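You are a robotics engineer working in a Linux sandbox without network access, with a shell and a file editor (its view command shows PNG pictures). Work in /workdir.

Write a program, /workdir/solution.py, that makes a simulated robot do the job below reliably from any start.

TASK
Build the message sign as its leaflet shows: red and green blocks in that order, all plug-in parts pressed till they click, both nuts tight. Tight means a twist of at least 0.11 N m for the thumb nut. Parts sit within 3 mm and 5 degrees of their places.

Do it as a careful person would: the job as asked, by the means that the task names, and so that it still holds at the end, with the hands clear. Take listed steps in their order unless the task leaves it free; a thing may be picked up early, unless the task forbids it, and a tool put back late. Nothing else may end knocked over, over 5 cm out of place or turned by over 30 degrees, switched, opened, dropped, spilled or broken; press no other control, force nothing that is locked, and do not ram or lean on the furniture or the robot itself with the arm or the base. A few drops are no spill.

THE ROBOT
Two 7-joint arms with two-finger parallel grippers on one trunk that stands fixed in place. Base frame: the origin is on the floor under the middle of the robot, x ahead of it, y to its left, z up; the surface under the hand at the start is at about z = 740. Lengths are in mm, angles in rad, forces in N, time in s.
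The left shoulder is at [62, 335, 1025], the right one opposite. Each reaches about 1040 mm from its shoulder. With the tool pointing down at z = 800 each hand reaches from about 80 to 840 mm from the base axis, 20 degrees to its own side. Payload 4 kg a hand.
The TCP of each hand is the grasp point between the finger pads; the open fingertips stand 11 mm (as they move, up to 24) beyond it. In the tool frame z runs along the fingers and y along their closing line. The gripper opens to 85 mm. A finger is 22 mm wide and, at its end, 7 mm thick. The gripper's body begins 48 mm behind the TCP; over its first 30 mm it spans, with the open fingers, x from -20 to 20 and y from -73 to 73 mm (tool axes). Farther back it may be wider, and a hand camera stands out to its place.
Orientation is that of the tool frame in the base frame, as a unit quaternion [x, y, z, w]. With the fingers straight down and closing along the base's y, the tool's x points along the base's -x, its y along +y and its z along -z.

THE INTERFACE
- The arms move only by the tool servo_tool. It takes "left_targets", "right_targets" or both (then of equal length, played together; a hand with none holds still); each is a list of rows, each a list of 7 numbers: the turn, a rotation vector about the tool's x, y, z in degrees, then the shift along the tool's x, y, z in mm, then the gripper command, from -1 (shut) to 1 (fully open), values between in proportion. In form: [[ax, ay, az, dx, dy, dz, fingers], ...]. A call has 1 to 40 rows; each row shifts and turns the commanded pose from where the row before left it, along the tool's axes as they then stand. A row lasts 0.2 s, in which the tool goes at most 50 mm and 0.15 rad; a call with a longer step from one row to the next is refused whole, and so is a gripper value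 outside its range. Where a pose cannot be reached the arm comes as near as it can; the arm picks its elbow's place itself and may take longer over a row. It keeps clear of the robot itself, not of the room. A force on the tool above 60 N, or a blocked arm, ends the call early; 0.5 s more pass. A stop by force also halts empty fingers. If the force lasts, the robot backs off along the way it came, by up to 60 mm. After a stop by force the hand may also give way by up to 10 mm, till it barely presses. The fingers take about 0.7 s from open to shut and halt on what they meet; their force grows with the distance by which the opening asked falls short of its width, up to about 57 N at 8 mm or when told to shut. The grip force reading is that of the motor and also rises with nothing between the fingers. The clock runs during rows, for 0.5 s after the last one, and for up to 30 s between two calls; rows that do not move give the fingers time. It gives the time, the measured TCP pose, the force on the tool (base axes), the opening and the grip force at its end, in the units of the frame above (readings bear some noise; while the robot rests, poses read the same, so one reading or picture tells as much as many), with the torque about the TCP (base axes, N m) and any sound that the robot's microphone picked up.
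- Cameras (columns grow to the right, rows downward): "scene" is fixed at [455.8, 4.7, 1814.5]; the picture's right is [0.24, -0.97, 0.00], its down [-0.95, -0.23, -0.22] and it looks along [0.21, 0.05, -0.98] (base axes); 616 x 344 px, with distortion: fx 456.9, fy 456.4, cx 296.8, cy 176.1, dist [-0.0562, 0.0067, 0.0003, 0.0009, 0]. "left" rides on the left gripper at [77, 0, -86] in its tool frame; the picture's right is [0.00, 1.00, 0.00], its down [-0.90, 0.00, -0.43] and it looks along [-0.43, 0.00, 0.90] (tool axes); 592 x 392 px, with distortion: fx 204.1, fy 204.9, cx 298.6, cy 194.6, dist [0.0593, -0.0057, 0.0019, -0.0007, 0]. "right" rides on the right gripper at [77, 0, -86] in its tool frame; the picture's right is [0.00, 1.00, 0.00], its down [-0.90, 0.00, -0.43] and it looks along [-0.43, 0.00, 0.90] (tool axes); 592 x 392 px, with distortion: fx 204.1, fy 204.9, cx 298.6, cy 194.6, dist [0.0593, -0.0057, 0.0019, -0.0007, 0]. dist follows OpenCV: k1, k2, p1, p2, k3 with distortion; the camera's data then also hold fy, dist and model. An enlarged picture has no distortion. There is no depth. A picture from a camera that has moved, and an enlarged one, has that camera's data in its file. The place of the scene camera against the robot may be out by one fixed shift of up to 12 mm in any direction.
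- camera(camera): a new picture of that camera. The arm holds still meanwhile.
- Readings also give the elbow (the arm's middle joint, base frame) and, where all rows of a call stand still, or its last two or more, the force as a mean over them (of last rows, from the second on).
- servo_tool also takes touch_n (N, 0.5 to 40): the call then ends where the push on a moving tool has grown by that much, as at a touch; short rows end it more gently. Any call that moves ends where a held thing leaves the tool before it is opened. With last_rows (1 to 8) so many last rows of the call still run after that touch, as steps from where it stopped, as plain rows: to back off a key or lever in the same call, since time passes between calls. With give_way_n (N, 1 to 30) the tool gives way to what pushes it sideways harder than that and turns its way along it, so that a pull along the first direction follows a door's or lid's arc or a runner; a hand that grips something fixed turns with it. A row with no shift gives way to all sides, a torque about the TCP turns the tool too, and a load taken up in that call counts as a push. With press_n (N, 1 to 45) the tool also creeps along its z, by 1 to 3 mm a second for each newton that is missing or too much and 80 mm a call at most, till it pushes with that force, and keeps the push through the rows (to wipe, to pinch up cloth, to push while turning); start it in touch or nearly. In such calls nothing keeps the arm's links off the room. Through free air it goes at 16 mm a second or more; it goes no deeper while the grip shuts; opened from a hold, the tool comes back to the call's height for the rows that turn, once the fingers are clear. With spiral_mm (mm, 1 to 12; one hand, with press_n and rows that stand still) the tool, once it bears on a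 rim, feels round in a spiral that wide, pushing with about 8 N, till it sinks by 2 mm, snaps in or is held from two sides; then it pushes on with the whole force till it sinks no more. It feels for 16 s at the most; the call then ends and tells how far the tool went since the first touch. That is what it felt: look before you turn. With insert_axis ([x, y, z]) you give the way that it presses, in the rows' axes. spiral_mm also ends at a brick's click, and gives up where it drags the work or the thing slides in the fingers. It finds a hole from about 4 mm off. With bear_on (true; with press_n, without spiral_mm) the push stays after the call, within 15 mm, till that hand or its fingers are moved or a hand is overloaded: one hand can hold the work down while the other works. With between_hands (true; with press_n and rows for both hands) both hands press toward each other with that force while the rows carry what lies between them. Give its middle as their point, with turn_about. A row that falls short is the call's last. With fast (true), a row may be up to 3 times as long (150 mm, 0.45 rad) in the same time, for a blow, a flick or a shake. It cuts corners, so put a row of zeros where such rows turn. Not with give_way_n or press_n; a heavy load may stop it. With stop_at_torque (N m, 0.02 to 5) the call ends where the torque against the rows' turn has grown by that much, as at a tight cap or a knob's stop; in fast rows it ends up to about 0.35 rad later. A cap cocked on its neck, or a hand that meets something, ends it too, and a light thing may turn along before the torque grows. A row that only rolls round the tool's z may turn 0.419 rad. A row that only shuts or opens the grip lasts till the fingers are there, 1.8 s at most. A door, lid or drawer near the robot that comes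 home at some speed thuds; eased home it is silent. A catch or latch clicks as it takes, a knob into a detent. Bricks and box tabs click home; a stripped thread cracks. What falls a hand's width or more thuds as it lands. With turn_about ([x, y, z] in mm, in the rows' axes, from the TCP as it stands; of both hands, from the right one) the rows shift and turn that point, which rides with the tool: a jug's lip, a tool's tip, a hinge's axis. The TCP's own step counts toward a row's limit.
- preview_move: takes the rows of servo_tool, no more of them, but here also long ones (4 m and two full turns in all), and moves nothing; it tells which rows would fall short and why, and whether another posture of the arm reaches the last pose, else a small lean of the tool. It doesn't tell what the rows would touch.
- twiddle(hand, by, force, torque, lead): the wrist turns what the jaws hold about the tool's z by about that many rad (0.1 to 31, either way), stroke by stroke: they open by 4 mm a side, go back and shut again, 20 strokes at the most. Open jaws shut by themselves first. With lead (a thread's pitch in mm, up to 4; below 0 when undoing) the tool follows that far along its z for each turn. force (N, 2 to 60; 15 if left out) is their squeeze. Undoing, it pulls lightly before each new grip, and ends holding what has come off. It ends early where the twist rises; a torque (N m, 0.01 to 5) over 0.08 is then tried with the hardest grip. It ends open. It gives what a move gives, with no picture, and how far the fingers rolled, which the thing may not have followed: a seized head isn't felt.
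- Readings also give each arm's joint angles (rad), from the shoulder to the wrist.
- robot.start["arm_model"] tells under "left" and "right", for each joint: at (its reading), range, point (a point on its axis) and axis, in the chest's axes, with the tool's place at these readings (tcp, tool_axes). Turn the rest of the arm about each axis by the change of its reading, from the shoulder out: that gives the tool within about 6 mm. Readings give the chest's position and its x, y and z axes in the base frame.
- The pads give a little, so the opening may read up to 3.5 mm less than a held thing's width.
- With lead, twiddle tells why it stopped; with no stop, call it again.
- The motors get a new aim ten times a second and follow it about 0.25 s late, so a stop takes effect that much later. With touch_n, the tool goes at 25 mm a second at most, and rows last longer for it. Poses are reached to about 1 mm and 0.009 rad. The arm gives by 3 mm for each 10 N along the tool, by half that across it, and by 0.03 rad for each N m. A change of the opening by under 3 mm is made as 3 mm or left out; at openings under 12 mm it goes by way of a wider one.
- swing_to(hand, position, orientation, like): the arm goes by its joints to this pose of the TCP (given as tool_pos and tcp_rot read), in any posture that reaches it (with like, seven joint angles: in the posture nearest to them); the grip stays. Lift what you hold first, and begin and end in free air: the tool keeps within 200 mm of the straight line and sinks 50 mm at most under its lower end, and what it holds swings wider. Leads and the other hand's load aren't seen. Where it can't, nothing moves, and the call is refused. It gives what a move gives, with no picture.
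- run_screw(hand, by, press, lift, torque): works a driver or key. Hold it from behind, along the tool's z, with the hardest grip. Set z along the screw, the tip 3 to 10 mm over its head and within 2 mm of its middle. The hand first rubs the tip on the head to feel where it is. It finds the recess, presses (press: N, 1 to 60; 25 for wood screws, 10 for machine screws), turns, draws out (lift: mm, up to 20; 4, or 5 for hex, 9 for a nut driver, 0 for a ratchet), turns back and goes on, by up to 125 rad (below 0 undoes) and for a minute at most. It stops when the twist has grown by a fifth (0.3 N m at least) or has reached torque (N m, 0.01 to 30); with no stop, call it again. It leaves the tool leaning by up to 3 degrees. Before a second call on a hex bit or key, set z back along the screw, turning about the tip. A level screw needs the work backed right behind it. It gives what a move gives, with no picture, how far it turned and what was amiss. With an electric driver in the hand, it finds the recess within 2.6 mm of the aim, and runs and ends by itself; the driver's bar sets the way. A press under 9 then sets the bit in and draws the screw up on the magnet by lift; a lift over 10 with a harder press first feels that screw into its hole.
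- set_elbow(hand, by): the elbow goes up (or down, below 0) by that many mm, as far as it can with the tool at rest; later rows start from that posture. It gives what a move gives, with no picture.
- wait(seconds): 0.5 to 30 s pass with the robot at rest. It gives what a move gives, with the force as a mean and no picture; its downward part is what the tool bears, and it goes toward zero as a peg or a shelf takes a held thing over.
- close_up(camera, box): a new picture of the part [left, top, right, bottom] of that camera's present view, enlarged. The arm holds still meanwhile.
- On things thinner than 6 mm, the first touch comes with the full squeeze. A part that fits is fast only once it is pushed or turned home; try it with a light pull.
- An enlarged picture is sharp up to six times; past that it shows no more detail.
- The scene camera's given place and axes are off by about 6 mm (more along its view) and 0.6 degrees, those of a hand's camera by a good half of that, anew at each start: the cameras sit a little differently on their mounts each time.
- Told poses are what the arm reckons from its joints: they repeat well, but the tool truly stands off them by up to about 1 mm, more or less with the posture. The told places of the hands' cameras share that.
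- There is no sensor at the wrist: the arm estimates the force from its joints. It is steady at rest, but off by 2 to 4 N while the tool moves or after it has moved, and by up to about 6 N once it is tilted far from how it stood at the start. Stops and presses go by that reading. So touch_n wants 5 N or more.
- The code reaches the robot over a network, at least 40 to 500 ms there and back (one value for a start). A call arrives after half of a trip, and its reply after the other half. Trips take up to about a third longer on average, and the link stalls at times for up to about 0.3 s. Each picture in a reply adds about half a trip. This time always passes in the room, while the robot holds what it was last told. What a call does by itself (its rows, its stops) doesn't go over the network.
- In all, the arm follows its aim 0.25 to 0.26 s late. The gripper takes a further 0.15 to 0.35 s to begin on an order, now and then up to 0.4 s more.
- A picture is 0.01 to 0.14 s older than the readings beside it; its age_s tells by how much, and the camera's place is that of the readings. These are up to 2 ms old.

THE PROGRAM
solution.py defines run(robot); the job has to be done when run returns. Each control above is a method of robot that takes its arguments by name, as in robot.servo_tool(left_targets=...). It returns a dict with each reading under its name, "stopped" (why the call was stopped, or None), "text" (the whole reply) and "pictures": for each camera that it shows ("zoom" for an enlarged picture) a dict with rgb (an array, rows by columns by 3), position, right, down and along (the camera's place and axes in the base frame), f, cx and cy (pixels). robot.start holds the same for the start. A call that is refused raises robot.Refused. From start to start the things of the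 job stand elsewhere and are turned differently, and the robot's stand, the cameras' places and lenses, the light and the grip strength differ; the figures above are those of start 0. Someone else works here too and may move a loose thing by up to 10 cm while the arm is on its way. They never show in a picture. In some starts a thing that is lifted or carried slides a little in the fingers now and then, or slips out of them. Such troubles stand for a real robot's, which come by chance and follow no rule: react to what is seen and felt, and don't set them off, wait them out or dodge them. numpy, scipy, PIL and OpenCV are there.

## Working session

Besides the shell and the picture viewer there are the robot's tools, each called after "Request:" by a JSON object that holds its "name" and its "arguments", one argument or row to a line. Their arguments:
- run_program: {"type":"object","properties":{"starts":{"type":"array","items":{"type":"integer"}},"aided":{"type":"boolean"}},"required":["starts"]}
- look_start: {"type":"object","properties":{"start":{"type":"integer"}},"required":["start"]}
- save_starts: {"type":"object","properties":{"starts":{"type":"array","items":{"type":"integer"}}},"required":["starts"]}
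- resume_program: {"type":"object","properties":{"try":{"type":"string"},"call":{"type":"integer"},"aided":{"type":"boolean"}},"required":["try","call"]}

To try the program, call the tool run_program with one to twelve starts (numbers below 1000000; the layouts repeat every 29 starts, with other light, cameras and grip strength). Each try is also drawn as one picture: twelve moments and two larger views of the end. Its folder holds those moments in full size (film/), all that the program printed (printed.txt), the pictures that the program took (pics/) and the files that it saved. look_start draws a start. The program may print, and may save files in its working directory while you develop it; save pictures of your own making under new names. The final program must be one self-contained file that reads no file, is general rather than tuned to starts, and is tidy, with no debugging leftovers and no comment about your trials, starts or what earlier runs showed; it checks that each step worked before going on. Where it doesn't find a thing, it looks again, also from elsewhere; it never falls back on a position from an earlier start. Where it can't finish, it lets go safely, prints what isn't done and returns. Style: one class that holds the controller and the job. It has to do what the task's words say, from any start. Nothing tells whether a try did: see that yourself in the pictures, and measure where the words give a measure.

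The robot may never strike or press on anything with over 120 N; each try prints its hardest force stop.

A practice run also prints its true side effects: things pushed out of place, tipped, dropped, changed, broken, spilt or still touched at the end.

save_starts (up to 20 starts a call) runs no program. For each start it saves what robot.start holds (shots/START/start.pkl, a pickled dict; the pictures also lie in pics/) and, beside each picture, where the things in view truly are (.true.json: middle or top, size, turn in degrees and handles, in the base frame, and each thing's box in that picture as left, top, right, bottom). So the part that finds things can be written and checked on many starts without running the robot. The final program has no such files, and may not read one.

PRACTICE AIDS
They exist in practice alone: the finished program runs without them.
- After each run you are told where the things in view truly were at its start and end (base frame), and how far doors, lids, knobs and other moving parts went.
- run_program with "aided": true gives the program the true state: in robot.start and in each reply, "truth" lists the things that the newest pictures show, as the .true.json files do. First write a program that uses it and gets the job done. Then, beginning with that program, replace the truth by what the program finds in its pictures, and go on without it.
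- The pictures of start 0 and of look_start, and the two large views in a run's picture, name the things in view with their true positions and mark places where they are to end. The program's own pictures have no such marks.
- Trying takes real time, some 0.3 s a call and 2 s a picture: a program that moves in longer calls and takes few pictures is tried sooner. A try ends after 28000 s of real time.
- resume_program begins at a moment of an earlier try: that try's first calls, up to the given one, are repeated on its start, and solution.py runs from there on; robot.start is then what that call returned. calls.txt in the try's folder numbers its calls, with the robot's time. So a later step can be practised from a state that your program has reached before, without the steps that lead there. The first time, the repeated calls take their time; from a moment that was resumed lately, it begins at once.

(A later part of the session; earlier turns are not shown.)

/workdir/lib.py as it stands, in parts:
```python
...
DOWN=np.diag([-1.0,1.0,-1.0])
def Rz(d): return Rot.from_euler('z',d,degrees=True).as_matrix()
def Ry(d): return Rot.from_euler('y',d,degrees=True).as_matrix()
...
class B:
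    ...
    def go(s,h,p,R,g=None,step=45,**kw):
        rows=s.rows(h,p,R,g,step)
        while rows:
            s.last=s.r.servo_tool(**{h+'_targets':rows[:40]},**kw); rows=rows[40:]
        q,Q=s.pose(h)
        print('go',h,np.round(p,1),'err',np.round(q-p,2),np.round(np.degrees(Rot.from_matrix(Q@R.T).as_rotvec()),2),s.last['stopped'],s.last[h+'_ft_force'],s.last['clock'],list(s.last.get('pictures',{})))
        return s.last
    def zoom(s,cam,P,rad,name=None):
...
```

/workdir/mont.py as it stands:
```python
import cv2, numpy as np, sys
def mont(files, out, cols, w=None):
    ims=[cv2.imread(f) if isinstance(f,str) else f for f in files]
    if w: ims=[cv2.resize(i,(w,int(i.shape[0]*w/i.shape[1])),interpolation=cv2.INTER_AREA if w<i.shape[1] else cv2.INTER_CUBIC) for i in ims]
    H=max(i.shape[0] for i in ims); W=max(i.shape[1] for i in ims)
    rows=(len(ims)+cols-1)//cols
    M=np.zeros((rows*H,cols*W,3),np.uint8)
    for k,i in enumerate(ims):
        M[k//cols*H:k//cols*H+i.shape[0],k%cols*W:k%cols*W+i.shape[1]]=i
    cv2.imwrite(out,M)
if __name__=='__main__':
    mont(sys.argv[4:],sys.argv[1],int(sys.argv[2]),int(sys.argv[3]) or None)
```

View /workdir/tmp/a.png

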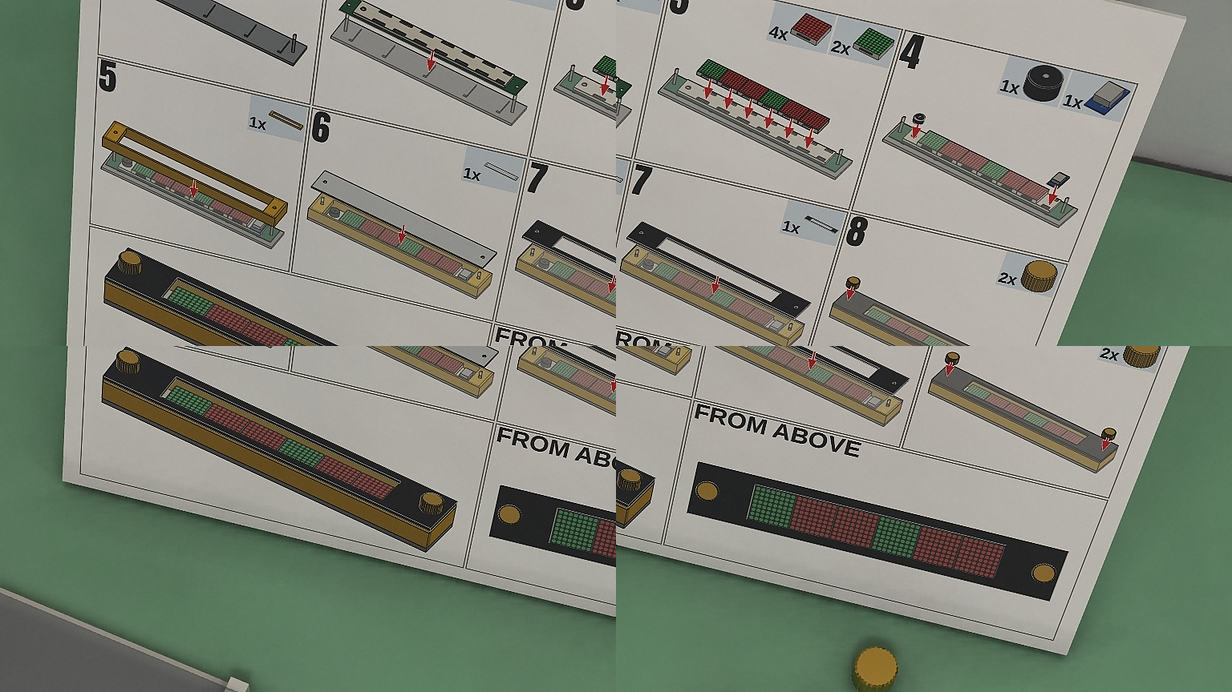

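View /workdir/tmp/b.png

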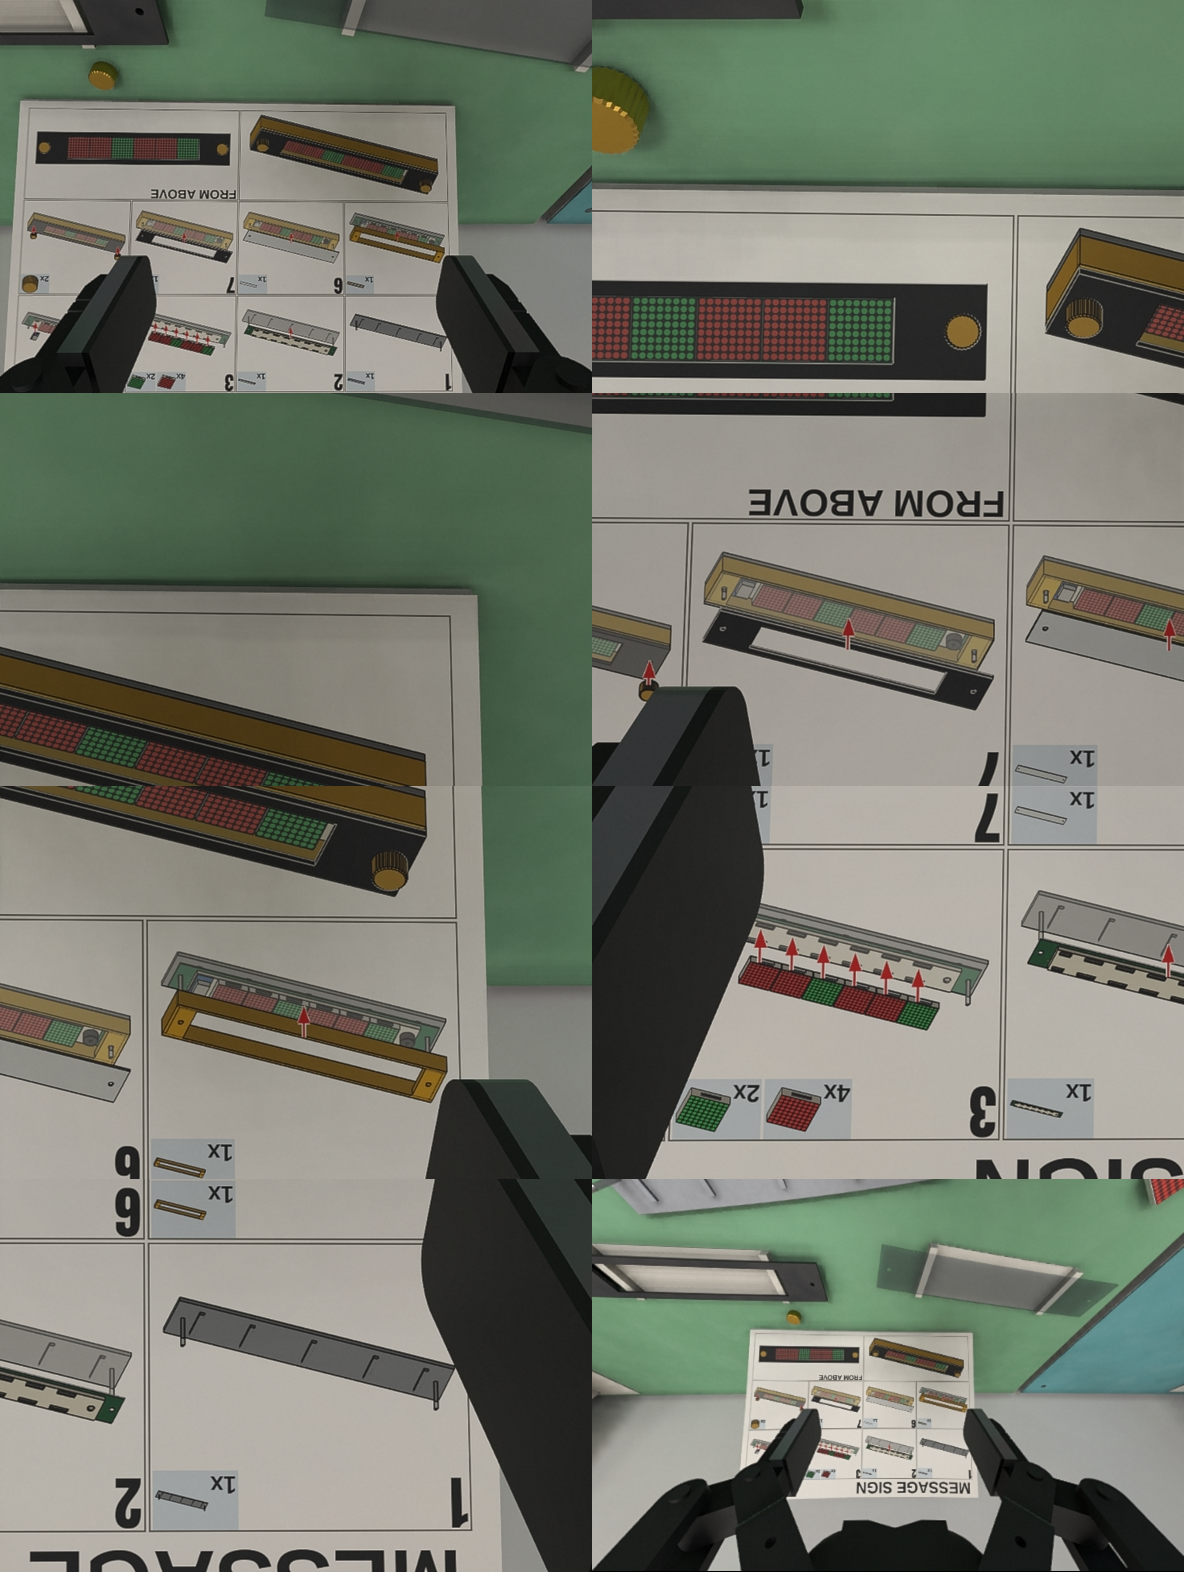

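```bash
cd /workdir; cat > ex2.py <<'E'
def run(robot):
    b=B(robot)
    T=robot.start['truth']; print(T if not isinstance(T,list) else T[0])
    def look(h,P,rad,d=170,yaw=0,pitch=0):
        R=Rz(yaw)@Ry(pitch)@DOWN
        P=np.array(P,float)
        al=R@np.array([-0.30,0,0.954])
        cam=P-d*al
        p=cam-R@np.array([77,0,-86.])
        print('LOOK',P)
        b.go(h,p,R)
        return b.zoom(h,P,rad)
    b.go('right',[450,-400,1065],DOWN)
    look('left',[600,216,747],35)
    look('left',[600,216,747],35,pitch=-30,d=200)
    look('left',[503,236+120,758],45)
    look('left',[503,236,758],45)
    look('left',[503,236-120,758],45)
    look('left',[503,236+120,758],45,pitch=-35,d=220)
    look('left',[503,236-120,758],45,pitch=-35,d=220)
    look('left',[648,125,750],45,d=190)
    look('left',[648,125,760],45,pitch=-35,d=220)
    look('left',[665,-13,750],45,d=190)
    look('left',[812,385,755],45)
    look('left',[770,125,755],45)
    b.go('left',[500,400,1000],DOWN)
    look('right',[682,-150,750],45,d=190)
    look('right',[548,-4,748],20)
    look('right',[548,-4,748],20,pitch=-35,d=200)
    look('right',[543,-418,748],28)
    look('right',[543,-418,748],28,pitch=-35,d=200)
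    look('right',[692,-428,748],20)
    look('right',[692,-428,748],20,pitch=-35,d=200)
    look('right',[690,-250,748],50)
    look('right',[488,-300,760],45)
    look('right',[488,-30,760],45,pitch=-35,d=220)
    look('right',[784,-300,760],45)
    look('right',[784,-40,760],45)
E
cat lib.py ex2.py > solution.py
```

```text
(no output)
```

Request:
{"name": "run_program", "arguments": {
  "starts": [0],
  "aided": true
}}

```text
start 0: the program ran to its end; ended at 100 s after 74 calls; force stops 0; side effects: none; picture: runs/005_start0/film.png
truly, at the start (base frame, mm): sign back plate middle [665.0, -13.0, 764.0], turned -83.0 degrees; driver board middle [503.0, 236.0, 758.0], turned -92.0 degrees; sign surround middle [488.0, -163.0, 752.0], turned -90.0 degrees; sign window middle [791.0, 254.0, 755.0], turned -100.0 degrees; sign bezel middle [784.0, -171.0, 756.0], turned -90.0 degrees; green dot matrix block middle [595.0, 409.0, 747.0], turned 109.0 degrees; red dot matrix block middle [676.0, 381.0, 747.0], turned -37.0 degrees; red dot matrix block middle [570.0, -224.0, 747.0], turned -148.0 degrees; green dot matrix block middle [603.0, -322.0, 747.0], turned -35.0 degrees; red dot matrix block middle [600.0, 216.0, 747.0], turned -115.0 degrees; red dot matrix block middle [631.0, 282.0, 747.0], turned -91.0 degrees; controller card middle [543.0, -418.0, 747.0], turned 74.0 degrees; buzzer middle [548.0, -4.0, 748.0], turned 95.0 degrees; thumb nut middle [854.0, -69.0, 747.0], turned 180.0 degrees; thumb nut middle [692.0, -428.0, 747.0], turned -108.0 degrees; parts rest middle [503.0, 236.0, 747.0], turned -92.0 degrees
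truly, at the end (base frame, mm): sign back plate middle [665.0, -13.0, 764.0], turned -83.0 degrees; driver board middle [503.0, 236.0, 758.0], turned -92.0 degrees; sign surround middle [488.0, -163.0, 752.0], turned -90.0 degrees; sign window middle [791.0, 254.0, 755.0], turned -100.0 degrees; sign bezel middle [784.0, -171.0, 756.0], turned -90.0 degrees; green dot matrix block middle [595.0, 409.0, 747.0], turned 109.0 degrees; red dot matrix block middle [676.0, 381.0, 747.0], turned -37.0 degrees; red dot matrix block middle [570.0, -224.0, 747.0], turned -148.0 degrees; green dot matrix block middle [603.0, -322.0, 747.0], turned -35.0 degrees; red dot matrix block middle [600.0, 216.0, 747.0], turned -115.0 degrees; red dot matrix block middle [631.0, 282.0, 747.0], turned -91.0 degrees; buzzer middle [548.0, -4.0, 748.0], turned 95.0 degrees; thumb nut middle [854.0, -69.0, 747.0], turned 180.0 degrees; thumb nut middle [692.0, -428.0, 747.0], turned -108.0 degrees; buzzer holder middle [690.0, -270.0, 745.0], turned -90.0 degrees; parts rest middle [784.0, -171.0, 747.0], turned -90.0 degrees
s own {'position': array([ 639.7, -251.1,  909.4]), 'right': array([-3.0e-04,  1.0e+00,  3.5e-03]), 'down': array([ 0.9016, -0.0013,  0.4327]), 'along': array([ 0.4327,  0.0033, -0.9016]), 'f': 664.1, 'cx': 296.1, 'cy': 294.1, 'age_s': 0.04, 'rgb': (393, 592, 3)}
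LOOK [ 488. -300.  760.]
go right [ 514.  -300.   836.2] err [1.   1.3  0.32] [-0.11  0.11  0.  ] None [-0.5, -0.2, -0.6] 85.3 []
zoom [np.float64(215.46954482634075), np.float64(109.15007710207053), np.float64(379.8995512391915), np.float64(218.77008137730436)] 3.64 times; it has an f, cx and cy of its own {'position': array([ 438.7, -299.1,  922.2]), 'right': array([ 5.0e-04,  1.0e+00, -1.4e-03]), 'down': array([9.032e-01, 2.000e-04, 4.294e-01]), 'along': array([ 0.4294, -0.0015, -0.9032]), 'f': 742.2, 'cx': 301.4, 'cy': 307.6, 'age_s': 0.041, 'rgb': (393, 592, 3)}
LOOK [488. -30. 760.]
go right [426.  -30.  867.8] err [ 1.24  0.6  -0.99] [ 0.03 -0.28 -0.11] None [-0.7, 0.8, 0.9] 89.0 []
zoom [np.float64(234.59595375468155), np.float64(122.5923420497912), np.float64(362.4607830399249), np.float64(207.83556157328675)] 4.65 times; it has an f, cx and cy of its own {'position': array([314.9, -29.6, 892. ]), 'right': array([3.e-03, 1.e+00, 2.e-04]), 'down': array([ 0.4878, -0.0017,  0.873 ]), 'along': array([ 0.873 , -0.0025, -0.4878]), 'f': 949.7, 'cx': 298.6, 'cy': 334.9, 'age_s': 0.021, 'rgb': (393, 592, 3)}
LOOK [ 784. -300.  760.]
go right [ 810.  -300.   836.2] err [-17.5    9.9    1.02] [-0.34 -1.83 -0.23] None [0.6, 0.2, -0.7] 94.7 []
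zoom [np.float64(208.82892850842072), np.float64(129.5616528080227), np.float64(366.218654166993), np.float64(234.48813658040422)] 3.77 times; it has an f, cx and cy of its own {'position': array([ 713.4, -289.6,  920.4]), 'right': array([ 0.0046,  1.    , -0.0036]), 'down': array([ 0.889 , -0.0024,  0.4581]), 'along': array([ 0.4581, -0.0053, -0.8889]), 'f': 769.2, 'cx': 338.2, 'cy': 245.1, 'age_s': 0.042, 'rgb': (393, 592, 3)}
LOOK [784. -40. 760.]
go right [810.  -40.  836.2] err [ -17.7  -234.      0.92] [-0.34 -1.83 -0.23] None [-0.2, -0.8, -0.9] 98.9 []
zoom [np.float64(519.4278919466041), np.float64(128.15023612816077), 592, np.float64(234.18897764705304)] 3.93 times; it has an f, cx and cy of its own {'position': array([ 713.1, -273.4,  920.2]), 'right': array([ 0.0047,  1.    , -0.0053]), 'down': array([ 0.8883, -0.0017,  0.4593]), 'along': array([ 0.4593, -0.0069, -0.8883]), 'f': 801.4, 'cx': -526.9, 'cy': 248.0, 'age_s': 0.048, 'rgb': (393, 592, 3)}
```

```bash
cd /workdir; grep -E "^go|^LOOK" runs/005_start0/printed.txt; head -c 600 runs/005_start0/printed.txt; P=runs/005_start0/pics; python3 mont.py tmp/a.png 3 0 $(ls $P/*zoom*.png | head -12); python3 mont.py tmp/b.png 3 0 $(ls $P/*zoom*.png | tail -12)
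```

```text
go right [ 450 -400 1065] err [0.  0.2 0.5] [ 0.23 -0.11  0.  ] None [0.3, 1.5, 1.7] 2.5 []
LOOK [600. 216. 747.]
go left [626.  216.  823.2] err [ 0.   -0.2  -0.58] [0.   0.11 0.11] None [-0.6, -1.0, -0.5] 4.9 []
LOOK [600. 216. 747.]
go left [562.3 216.  846.3] err [-0.92  0.3   1.64] [ 0.14 -0.13 -0.08] None [-1.0, -0.4, -2.2] 8.1 []
LOOK [503. 356. 758.]
go left [529.  356.  834.2] err [ 0.6   0.4  -1.38] [-0.34 -0.11  0.23] None [-0.3, -0.8, 0.3] 11.1 []
LOOK [503. 236. 758.]
go left [529.  236.  834.2] err [-0.7   0.6  -0.18] [ 0.34 -0.11 -0.11] None [0.2, -0.5, -0.2] 13.7 []
LOOK [503. 116. 758.]
go left [529.  116.  834.2] err [0.1  0.   0.02] [ 0.11  0.34 -0.11] None [-1.5, -0.4, -0.7] 16.3 []
LOOK [503. 356. 758.]
go left [441.  356.  865.8] err [  4.84 -12.7   -2.59] [-0.18  2.12  0.18] None [-0.8, 0.1, -1.8] 21.7 []
LOOK [503. 116. 758.]
go left [441.  116.  865.8] err [-1.16  0.3   0.31] [ 0.03 -0.17 -0.11] None [-2.7, 0.7, -1.7] 26.1 []
LOOK [648. 125. 750.]
go left [668.  125.  845.3] err [ 0.    0.1  -0.06] [-0.23  0.   -0.34] None [-0.7, -1.2, -0.6] 29.9 []
LOOK [648. 125. 760.]
go left [586.  125.  867.8] err [ 0.64 -1.2  -0.29] [ 0.26 -0.02  0.32] None [-1.5, 0.0, -1.2] 33.9 []
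LOOK [665. -13. 750.]
go left [685.  -13.  845.3] err [-0.8  -0.3   0.04] [ 0.11 -0.23 -0.34] None [-1.0, 0.0, 0.0] 37.7 []
LOOK [812. 385. 755.]
go left [838.  385.  831.2] err [ -56.6  -138.8     4.02] [-0.23 -0.34  0.34] None [0.3, -0.4, -0.9] 41.6 []
LOOK [770. 125. 755.]
go left [796.  125.  831.2] err [-14.4  101.4    3.62] [-0.23 -0.57  0.23] None [-0.4, 0.4, -0.2] 44.4 []
go left [ 500  400 1000] err [-0.8  1.3 -0.7] [ 0.23 -0.57 -0.34] None [0.0, 0.2, 0.2] 48.9 []
LOOK [ 682. -150.  750.]
go right [ 702.  -150.   845.3] err [ 0.2  -0.7  -0.26] [-0.23  0.11 -0.11] None [0.0, -1.4, 1.7] 51.8 []
LOOK [548.  -4. 748.]
go right [574.   -4.  824.2] err [ 0.7  -0.4   0.72] [0.34 0.   0.  ] None [0.2, 0.4, 0.8] 55.6 []
LOOK [548.  -4. 748.]
go right [501.8  -4.  843.6] err [-1.11  0.6  -1.  ] [-0.14 -0.17  0.07] None [-0.3, 0.2, 1.5] 59.6 []
LOOK [ 543. -418.  748.]
go right [ 569.  -418.   824.2] err [ 0.3  -0.1   0.02] [0.46 0.   0.34] None [0.9, -0.3, 1.8] 63.9 []
LOOK [ 543. -418.  748.]
go right [ 496.8 -418.   843.6] err [0.19 0.   0.3 ] [-0.51 -0.02 -0.28] None [-0.7, 0.7, 0.2] 67.5 []
LOOK [ 692. -428.  748.]
go right [ 718.  -428.   824.2] err [-0.1  -0.9   1.02] [0.34 0.   0.  ] None [1.1, -1.3, 0.6] 72.9 []
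LOOK [ 692. -428.  748.]
go right [ 645.8 -428.   843.6] err [-0.51  1.4  -1.7 ] [-0.25  0.09  0.04] None [-0.9, 0.2, 1.7] 77.5 []
LOOK [ 690. -250.  748.]
go right [ 716.  -250.   824.2] err [-0.3   0.4  -0.28] [0.23 0.11 0.11] None [0.6, -0.6, -0.4] 81.4 []
LOOK [ 488. -300.  760.]
go right [ 514.  -300.   836.2] err [1.   1.3  0.32] [-0.11  0.11  0.  ] None [-0.5, -0.2, -0.6] 85.3 []
LOOK [488. -30. 760.]
go right [426.  -30.  867.8] err [ 1.24  0.6  -0.99] [ 0.03 -0.28 -0.11] None [-0.7, 0.8, 0.9] 89.0 []
LOOK [ 784. -300.  760.]
go right [ 810.  -300.   836.2] err [-17.5    9.9    1.02] [-0.34 -1.83 -0.23] None [0.6, 0.2, -0.7] 94.7 []
LOOK [784. -40. 760.]
go right [810.  -40.  836.2] err [ -17.7  -234.      0.92] [-0.34 -1.83 -0.23] None [-0.2, -0.8, -0.9] 98.9 []
{'name': 'sign back plate', 'centre': [665.0, -13.0, 764.0], 'size': [344.0, 58.0, 48.0], 'yaw': -83.0, 'tilt': 0, 'foot_top_z': [740.0, 788.0]}
go right [ 450 -400 1065] err [0.  0.2 0.5] [ 0.23 -0.11  0.  ] None [0.3, 1.5, 1.7] 2.5 []
LOOK [600. 216. 747.]
go left [626.  216.  823.2] err [ 0.   -0.2  -0.58] [0.   0.11 0.11] None [-0.6, -1.0, -0.5] 4.9 []
zoom [np.float64(235.33342851222477), np.float64(123.00823427091449), np.float64(363.29017237984834), np.float64(208.31273018266353)] 4.65 times; it has an f, cx and cy of its own {'position': array([549.3, 215.4, 908.5]), 'right': array([1.
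```

View /workdir/tmp/a.png

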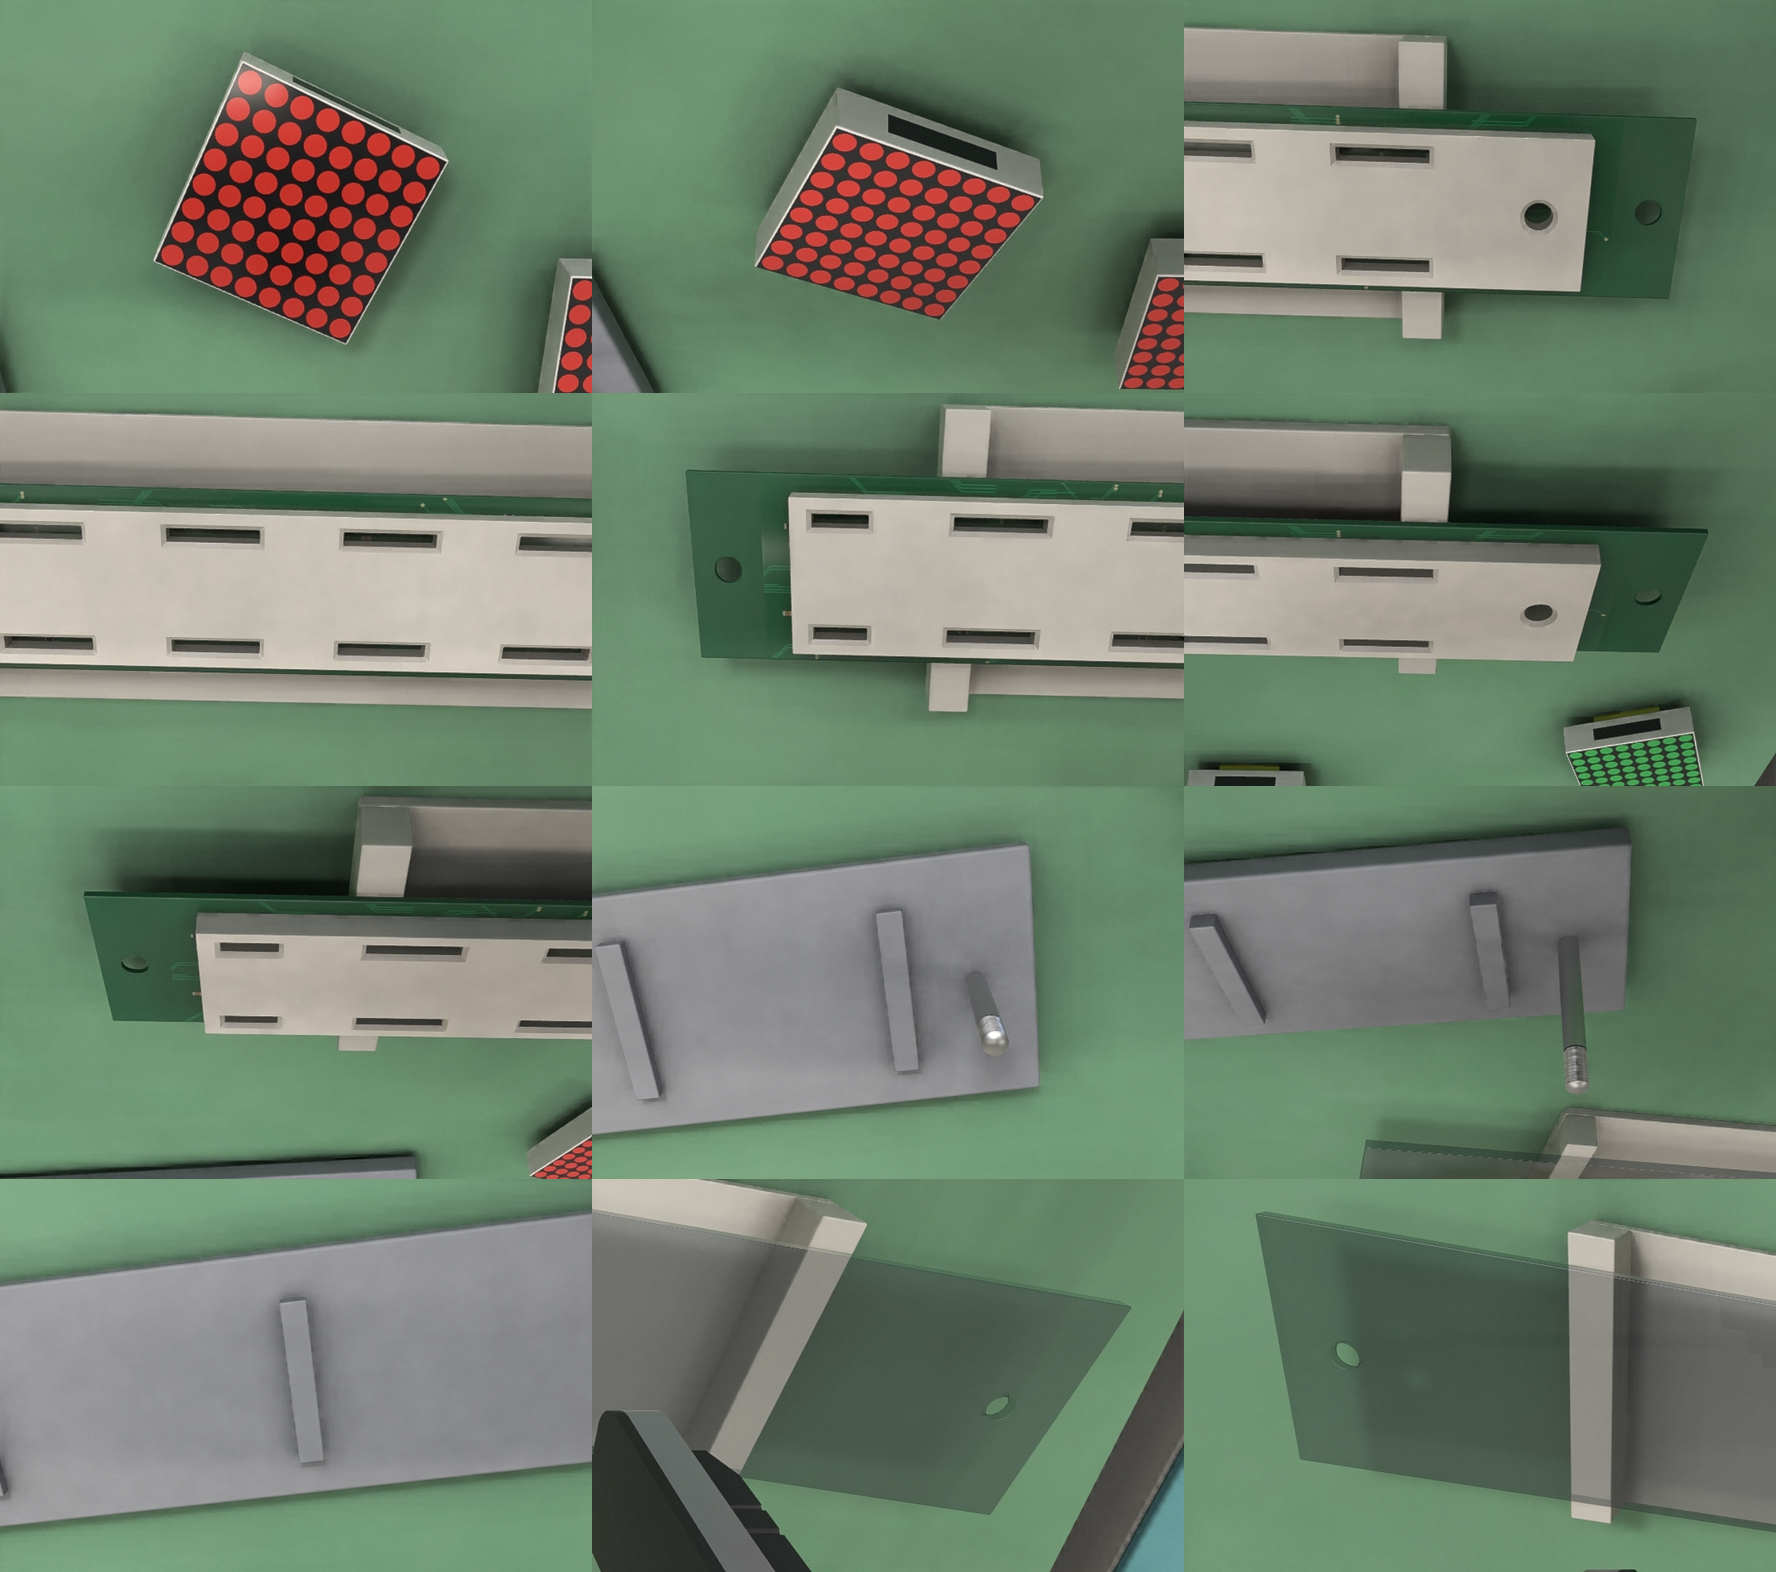

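View /workdir/tmp/b.png

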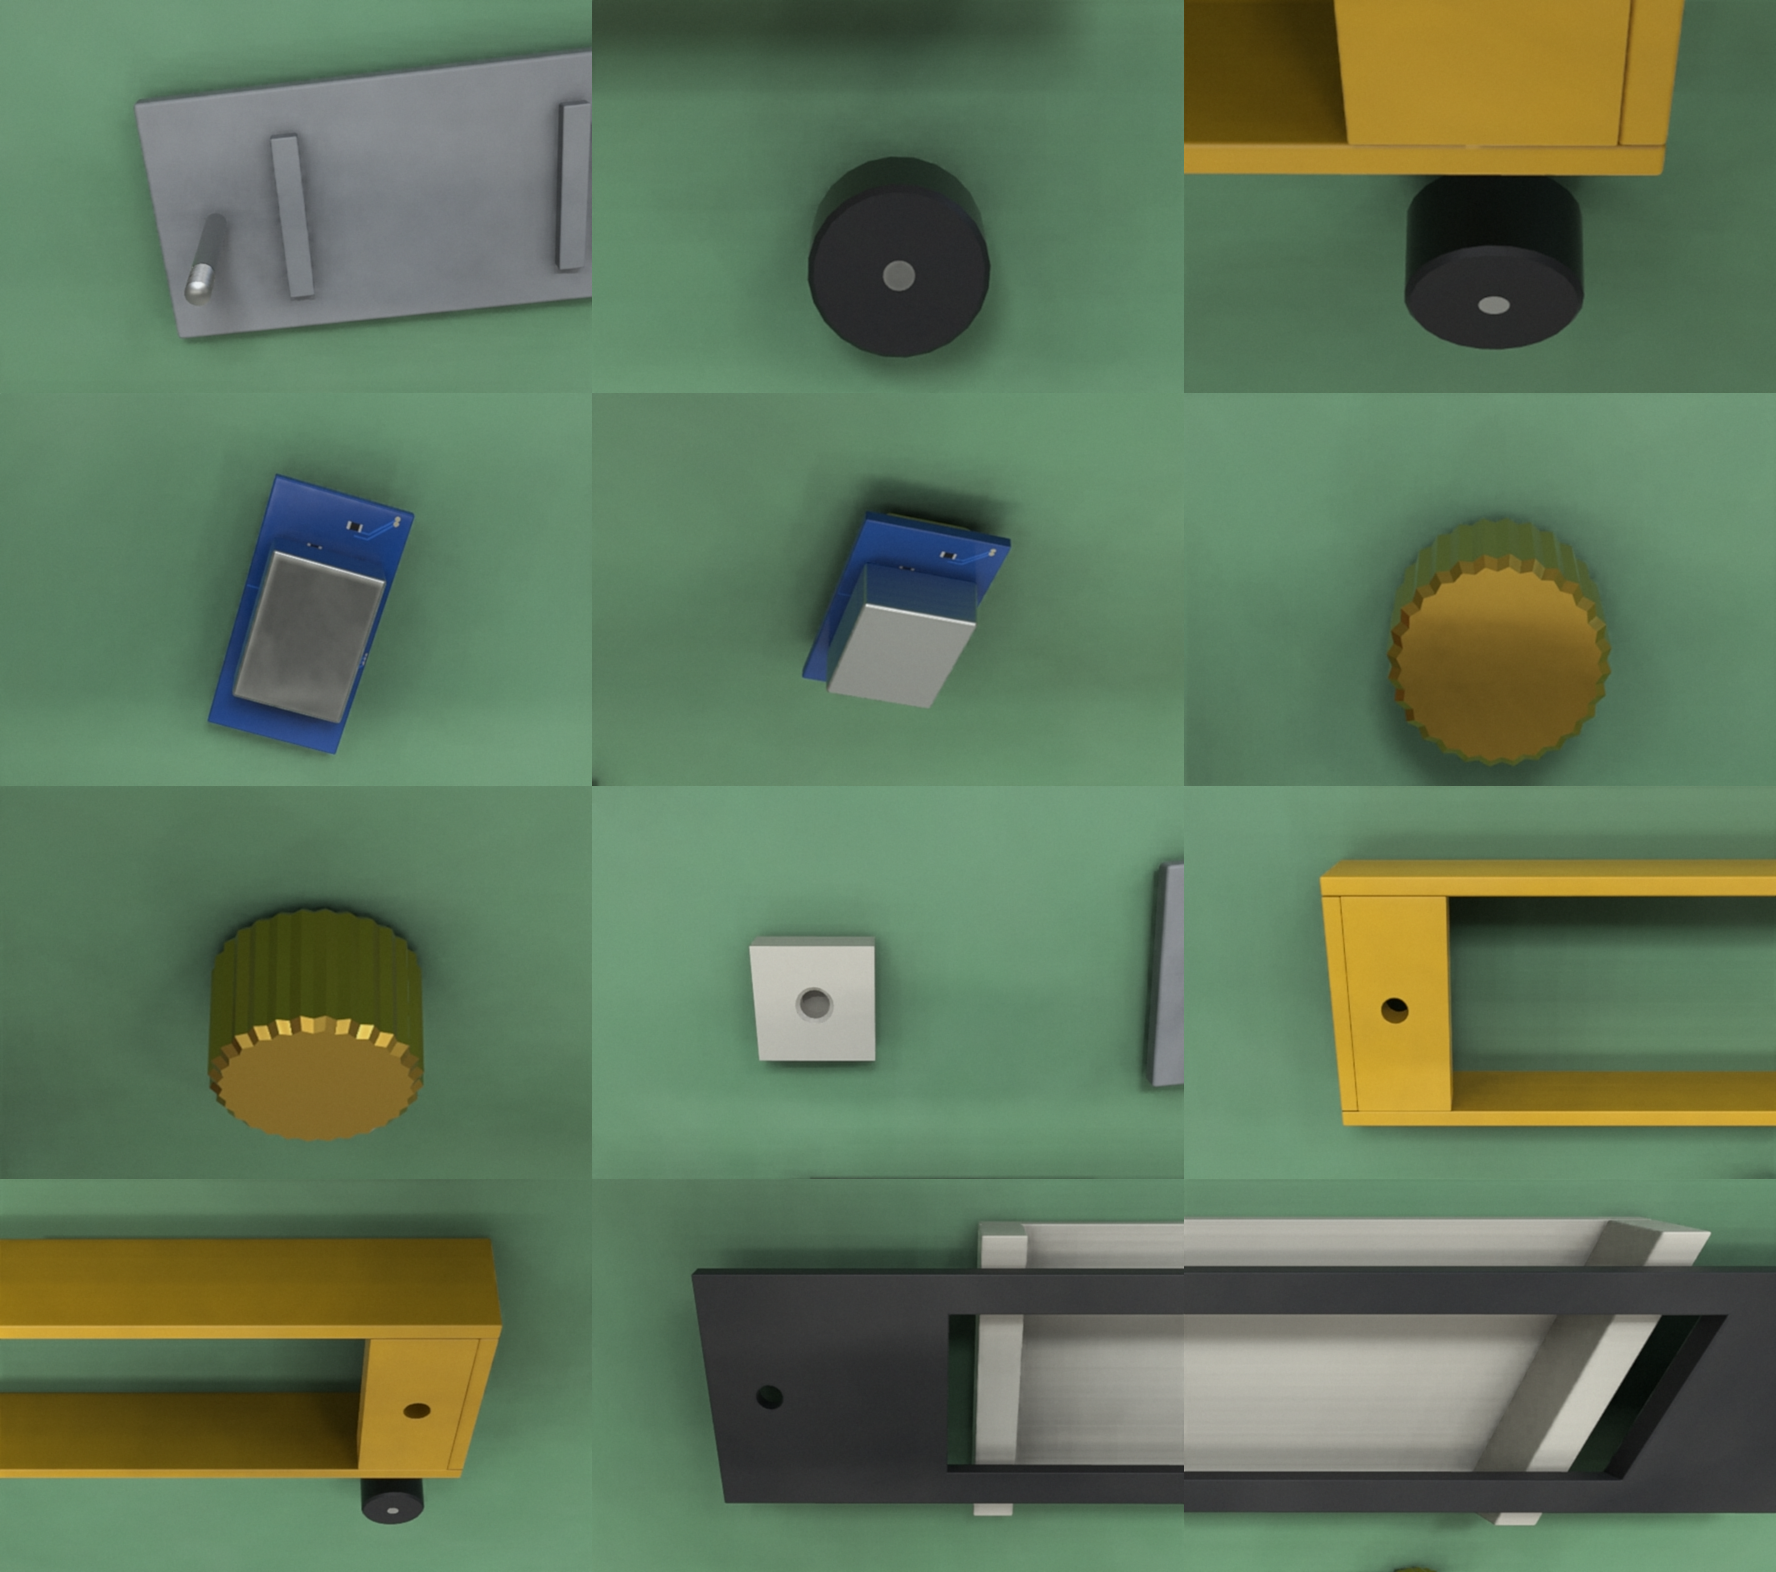

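```bash
cd /workdir; cat > truth.py <<'E'
import json,numpy as np
def things(s):
    T={}
    for c in ['scene','left','right']:
        for t in json.load(open(f'/workdir/shots/{s%29}/pics/000_{c}.true.json'))['things']:
            T[(t['name'],tuple(t['centre']))]=t
    return list(T.values())
E
python3 - <<'E'
import cv2,numpy as np,pickle
from truth import things
from mont import mont
ims=[]
col={'sign back plate':(160,160,160),'driver board':(255,255,255),'sign surround':(0,200,255),'sign window':(200,200,100),'sign bezel':(90,90,90),'green dot matrix block':(0,255,0),'red dot matrix block':(0,0,255),'controller card':(255,100,0),'buzzer':(255,0,255),'thumb nut':(0,255,255)}
S=0.29
def px(x,y): return (int((560-y)*S),int((1000-x)*S))
for s in range(29):
    im=np.zeros((200,360,3),np.uint8)+20
    T=things(s)
    for t in T:
        if t['name'] not in col: continue
        c=np.array(t['centre'][:2]);a=np.radians(t['yaw']);u=np.array([np.cos(a),np.sin(a)]);v=np.array([-u[1],u[0]])
        P=[c+i*u*t['size'][0]/2+j*v*t['size'][1]/2 for i,j in((1,1),(1,-1),(-1,-1),(-1,1))]
        cv2.fillPoly(im,[np.array([px(*p) for p in P])],col[t['name']])
    for y in (335,-335): cv2.circle(im,px(62,y),int(730*S),(0,120,255),1)
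    cv2.putText(im,str(s),(2,14),0,0.5,(255,255,255)); cv2.rectangle(im,(0,0),(359,199),(255,255,255),1)
    ims.append(im)
    d=lambda n:[ (int(np.hypot(t['centre'][0]-62,t['centre'][1]-335)),int(np.hypot(t['centre'][0]-62,t['centre'][1]+335))) for t in T if t['name']==n]
    print(s,[t['centre'][:2] for t in T if t['name']=='sign back plate'],'plate',d('sign back plate'),'win',d('sign window'),'bez',d('sign bezel'),'nut',d('thumb nut'))
mont(ims,'tmp/a.png',5)
for s in range(0,29,7):
    p=pickle.load(open(f'shots/{s}/start.pkl','rb'))['pictures']
    print([(p[c]['f'],p[c]['fy'],p[c]['cx'],p[c]['cy'],list(p[c]['dist'])) for c in('left','right')])
E
```

```text
0 [[665.0, -13.0]] plate [(696, 683)] win [(733, 937)] bez [(881, 740)] nut [(889, 835), (989, 636)]
1 [[591.0, -10.0]] plate [(631, 620)] win [(645, 813)] bez [(827, 650)] nut [(987, 594), (829, 433)]
2 [[644.0, 0.0]] plate [(671, 671)] win [(684, 838)] bez [(854, 684)] nut [(671, 522), (828, 573)]
3 [[679.0, -19.0]] plate [(711, 693)] win [(730, 887)] bez [(902, 725)] nut [(801, 566), (1048, 865)]
4 [[649.0, -109.0]] plate [(736, 629)] win [(778, 863)] bez [(1010, 734)] nut [(871, 420), (1020, 625)]
5 [[570.0, 77.0]] plate [(569, 654)] win [(662, 879)] bez [(819, 700)] nut [(857, 580), (702, 554)]
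6 [[538.0, -100.0]] plate [(644, 530)] win [(722, 817)] bez [(873, 618)] nut [(981, 557), (910, 386)]
7 [[653.0, 20.0]] plate [(669, 689)] win [(752, 937)] bez [(873, 735)] nut [(936, 659), (846, 567)]
8 [[614.0, -93.0]] plate [(698, 602)] win [(776, 818)] bez [(990, 714)] nut [(1054, 796), (1029, 561)]
9 [[600.0, -137.0]] plate [(715, 573)] win [(714, 782)] bez [(916, 674)] nut [(1073, 662), (1050, 751)]
10 [[740.0, -92.0]] plate [(801, 720)] win [(794, 893)] bez [(973, 769)] nut [(992, 519), (819, 601)]
11 [[530.0, -132.0]] plate [(661, 510)] win [(685, 737)] bez [(895, 616)] nut [(807, 316), (904, 460)]
12 [[665.0, 76.0]] plate [(656, 729)] win [(769, 974)] bez [(838, 750)] nut [(883, 506), (805, 592)]
13 [[517.0, -39.0]] plate [(588, 542)] win [(667, 788)] bez [(880, 636)] nut [(895, 410), (1007, 569)]
14 [[644.0, 21.0]] plate [(661, 682)] win [(739, 936)] bez [(862, 746)] nut [(914, 564), (878, 468)]
15 [[714.0, -36.0]] plate [(750, 717)] win [(810, 966)] bez [(982, 806)] nut [(697, 459), (708, 623)]
16 [[618.0, -91.0]] plate [(700, 607)] win [(696, 794)] bez [(914, 704)] nut [(790, 487), (903, 520)]
17 [[572.0, 37.0]] plate [(590, 631)] win [(694, 916)] bez [(833, 667)] nut [(668, 376), (960, 623)]
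18 [[611.0, 70.0]] plate [(609, 682)] win [(676, 896)] bez [(823, 691)] nut [(831, 452), (960, 639)]
19 [[572.0, -95.0]] plate [(667, 563)] win [(638, 790)] bez [(850, 627)] nut [(676, 457), (886, 484)]
20 [[597.0, -29.0]] plate [(647, 616)] win [(730, 880)] bez [(844, 677)] nut [(908, 572), (951, 486)]
21 [[697.0, -49.0]] plate [(742, 696)] win [(772, 893)] bez [(947, 769)] nut [(686, 482), (880, 612)]
22 [[727.0, -59.0]] plate [(772, 720)] win [(832, 935)] bez [(1010, 826)] nut [(1042, 688), (744, 589)]
23 [[611.0, -123.0]] plate [(714, 588)] win [(770, 798)] bez [(933, 652)] nut [(1022, 746), (894, 567)]
24 [[633.0, 30.0]] plate [(647, 677)] win [(763, 946)] bez [(873, 735)] nut [(797, 426), (698, 798)]
25 [[672.0, -50.0]] plate [(721, 673)] win [(733, 879)] bez [(893, 729)] nut [(989, 646), (782, 534)]
26 [[705.0, 19.0]] plate [(716, 734)] win [(791, 980)] bez [(926, 801)] nut [(861, 586), (852, 632)]
27 [[667.0, 99.0]] plate [(649, 744)] win [(722, 944)] bez [(882, 784)] nut [(1028, 744), (881, 639)]
28 [[739.0, 103.0]] plate [(715, 806)] win [(774, 1004)] bez [(907, 799)] nut [(893, 613), (981, 701)]
[(204.1, 204.9, 298.6, 194.6, [np.float64(0.0593), np.float64(-0.0057), np.float64(0.0019), np.float64(-0.0007), np.float64(0.0)]), (204.1, 204.9, 298.6, 194.6, [np.float64(0.0593), np.float64(-0.0057), np.float64(0.0019), np.float64(-0.0007), np.float64(0.0)])]
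[(204.1, 204.9, 298.6, 194.6, [np.float64(0.0593), np.float64(-0.0057), np.float64(0.0019), np.float64(-0.0007), np.float64(0.0)]), (204.1, 204.9, 298.6, 194.6, [np.float64(0.0593), np.float64(-0.0057), np.float64(0.0019), np.float64(-0.0007), np.float64(0.0)])]
[(204.1, 204.9, 298.6, 194.6, [np.float64(0.0593), np.float64(-0.0057), np.float64(0.0019), np.float64(-0.0007), np.float64(0.0)]), (204.1, 204.9, 298.6, 194.6, [np.float64(0.0593), np.float64(-0.0057), np.float64(0.0019), np.float64(-0.0007), np.float64(0.0)])]
[(204.1, 204.9, 298.6, 194.6, [np.float64(0.0593), np.float64(-0.0057), np.float64(0.0019), np.float64(-0.0007), np.float64(0.0)]), (204.1, 204.9, 298.6, 194.6, [np.float64(0.0593), np.float64(-0.0057), np.float64(0.0019), np.float64(-0.0007), np.float64(0.0)])]
[(204.1, 204.9, 298.6, 194.6, [np.float64(0.0593), np.float64(-0.0057), np.float64(0.0019), np.float64(-0.0007), np.float64(0.0)]), (204.1, 204.9, 298.6, 194.6, [np.float64(0.0593), np.float64(-0.0057), np.float64(0.0019), np.float64(-0.0007), np.float64(0.0)])]
```

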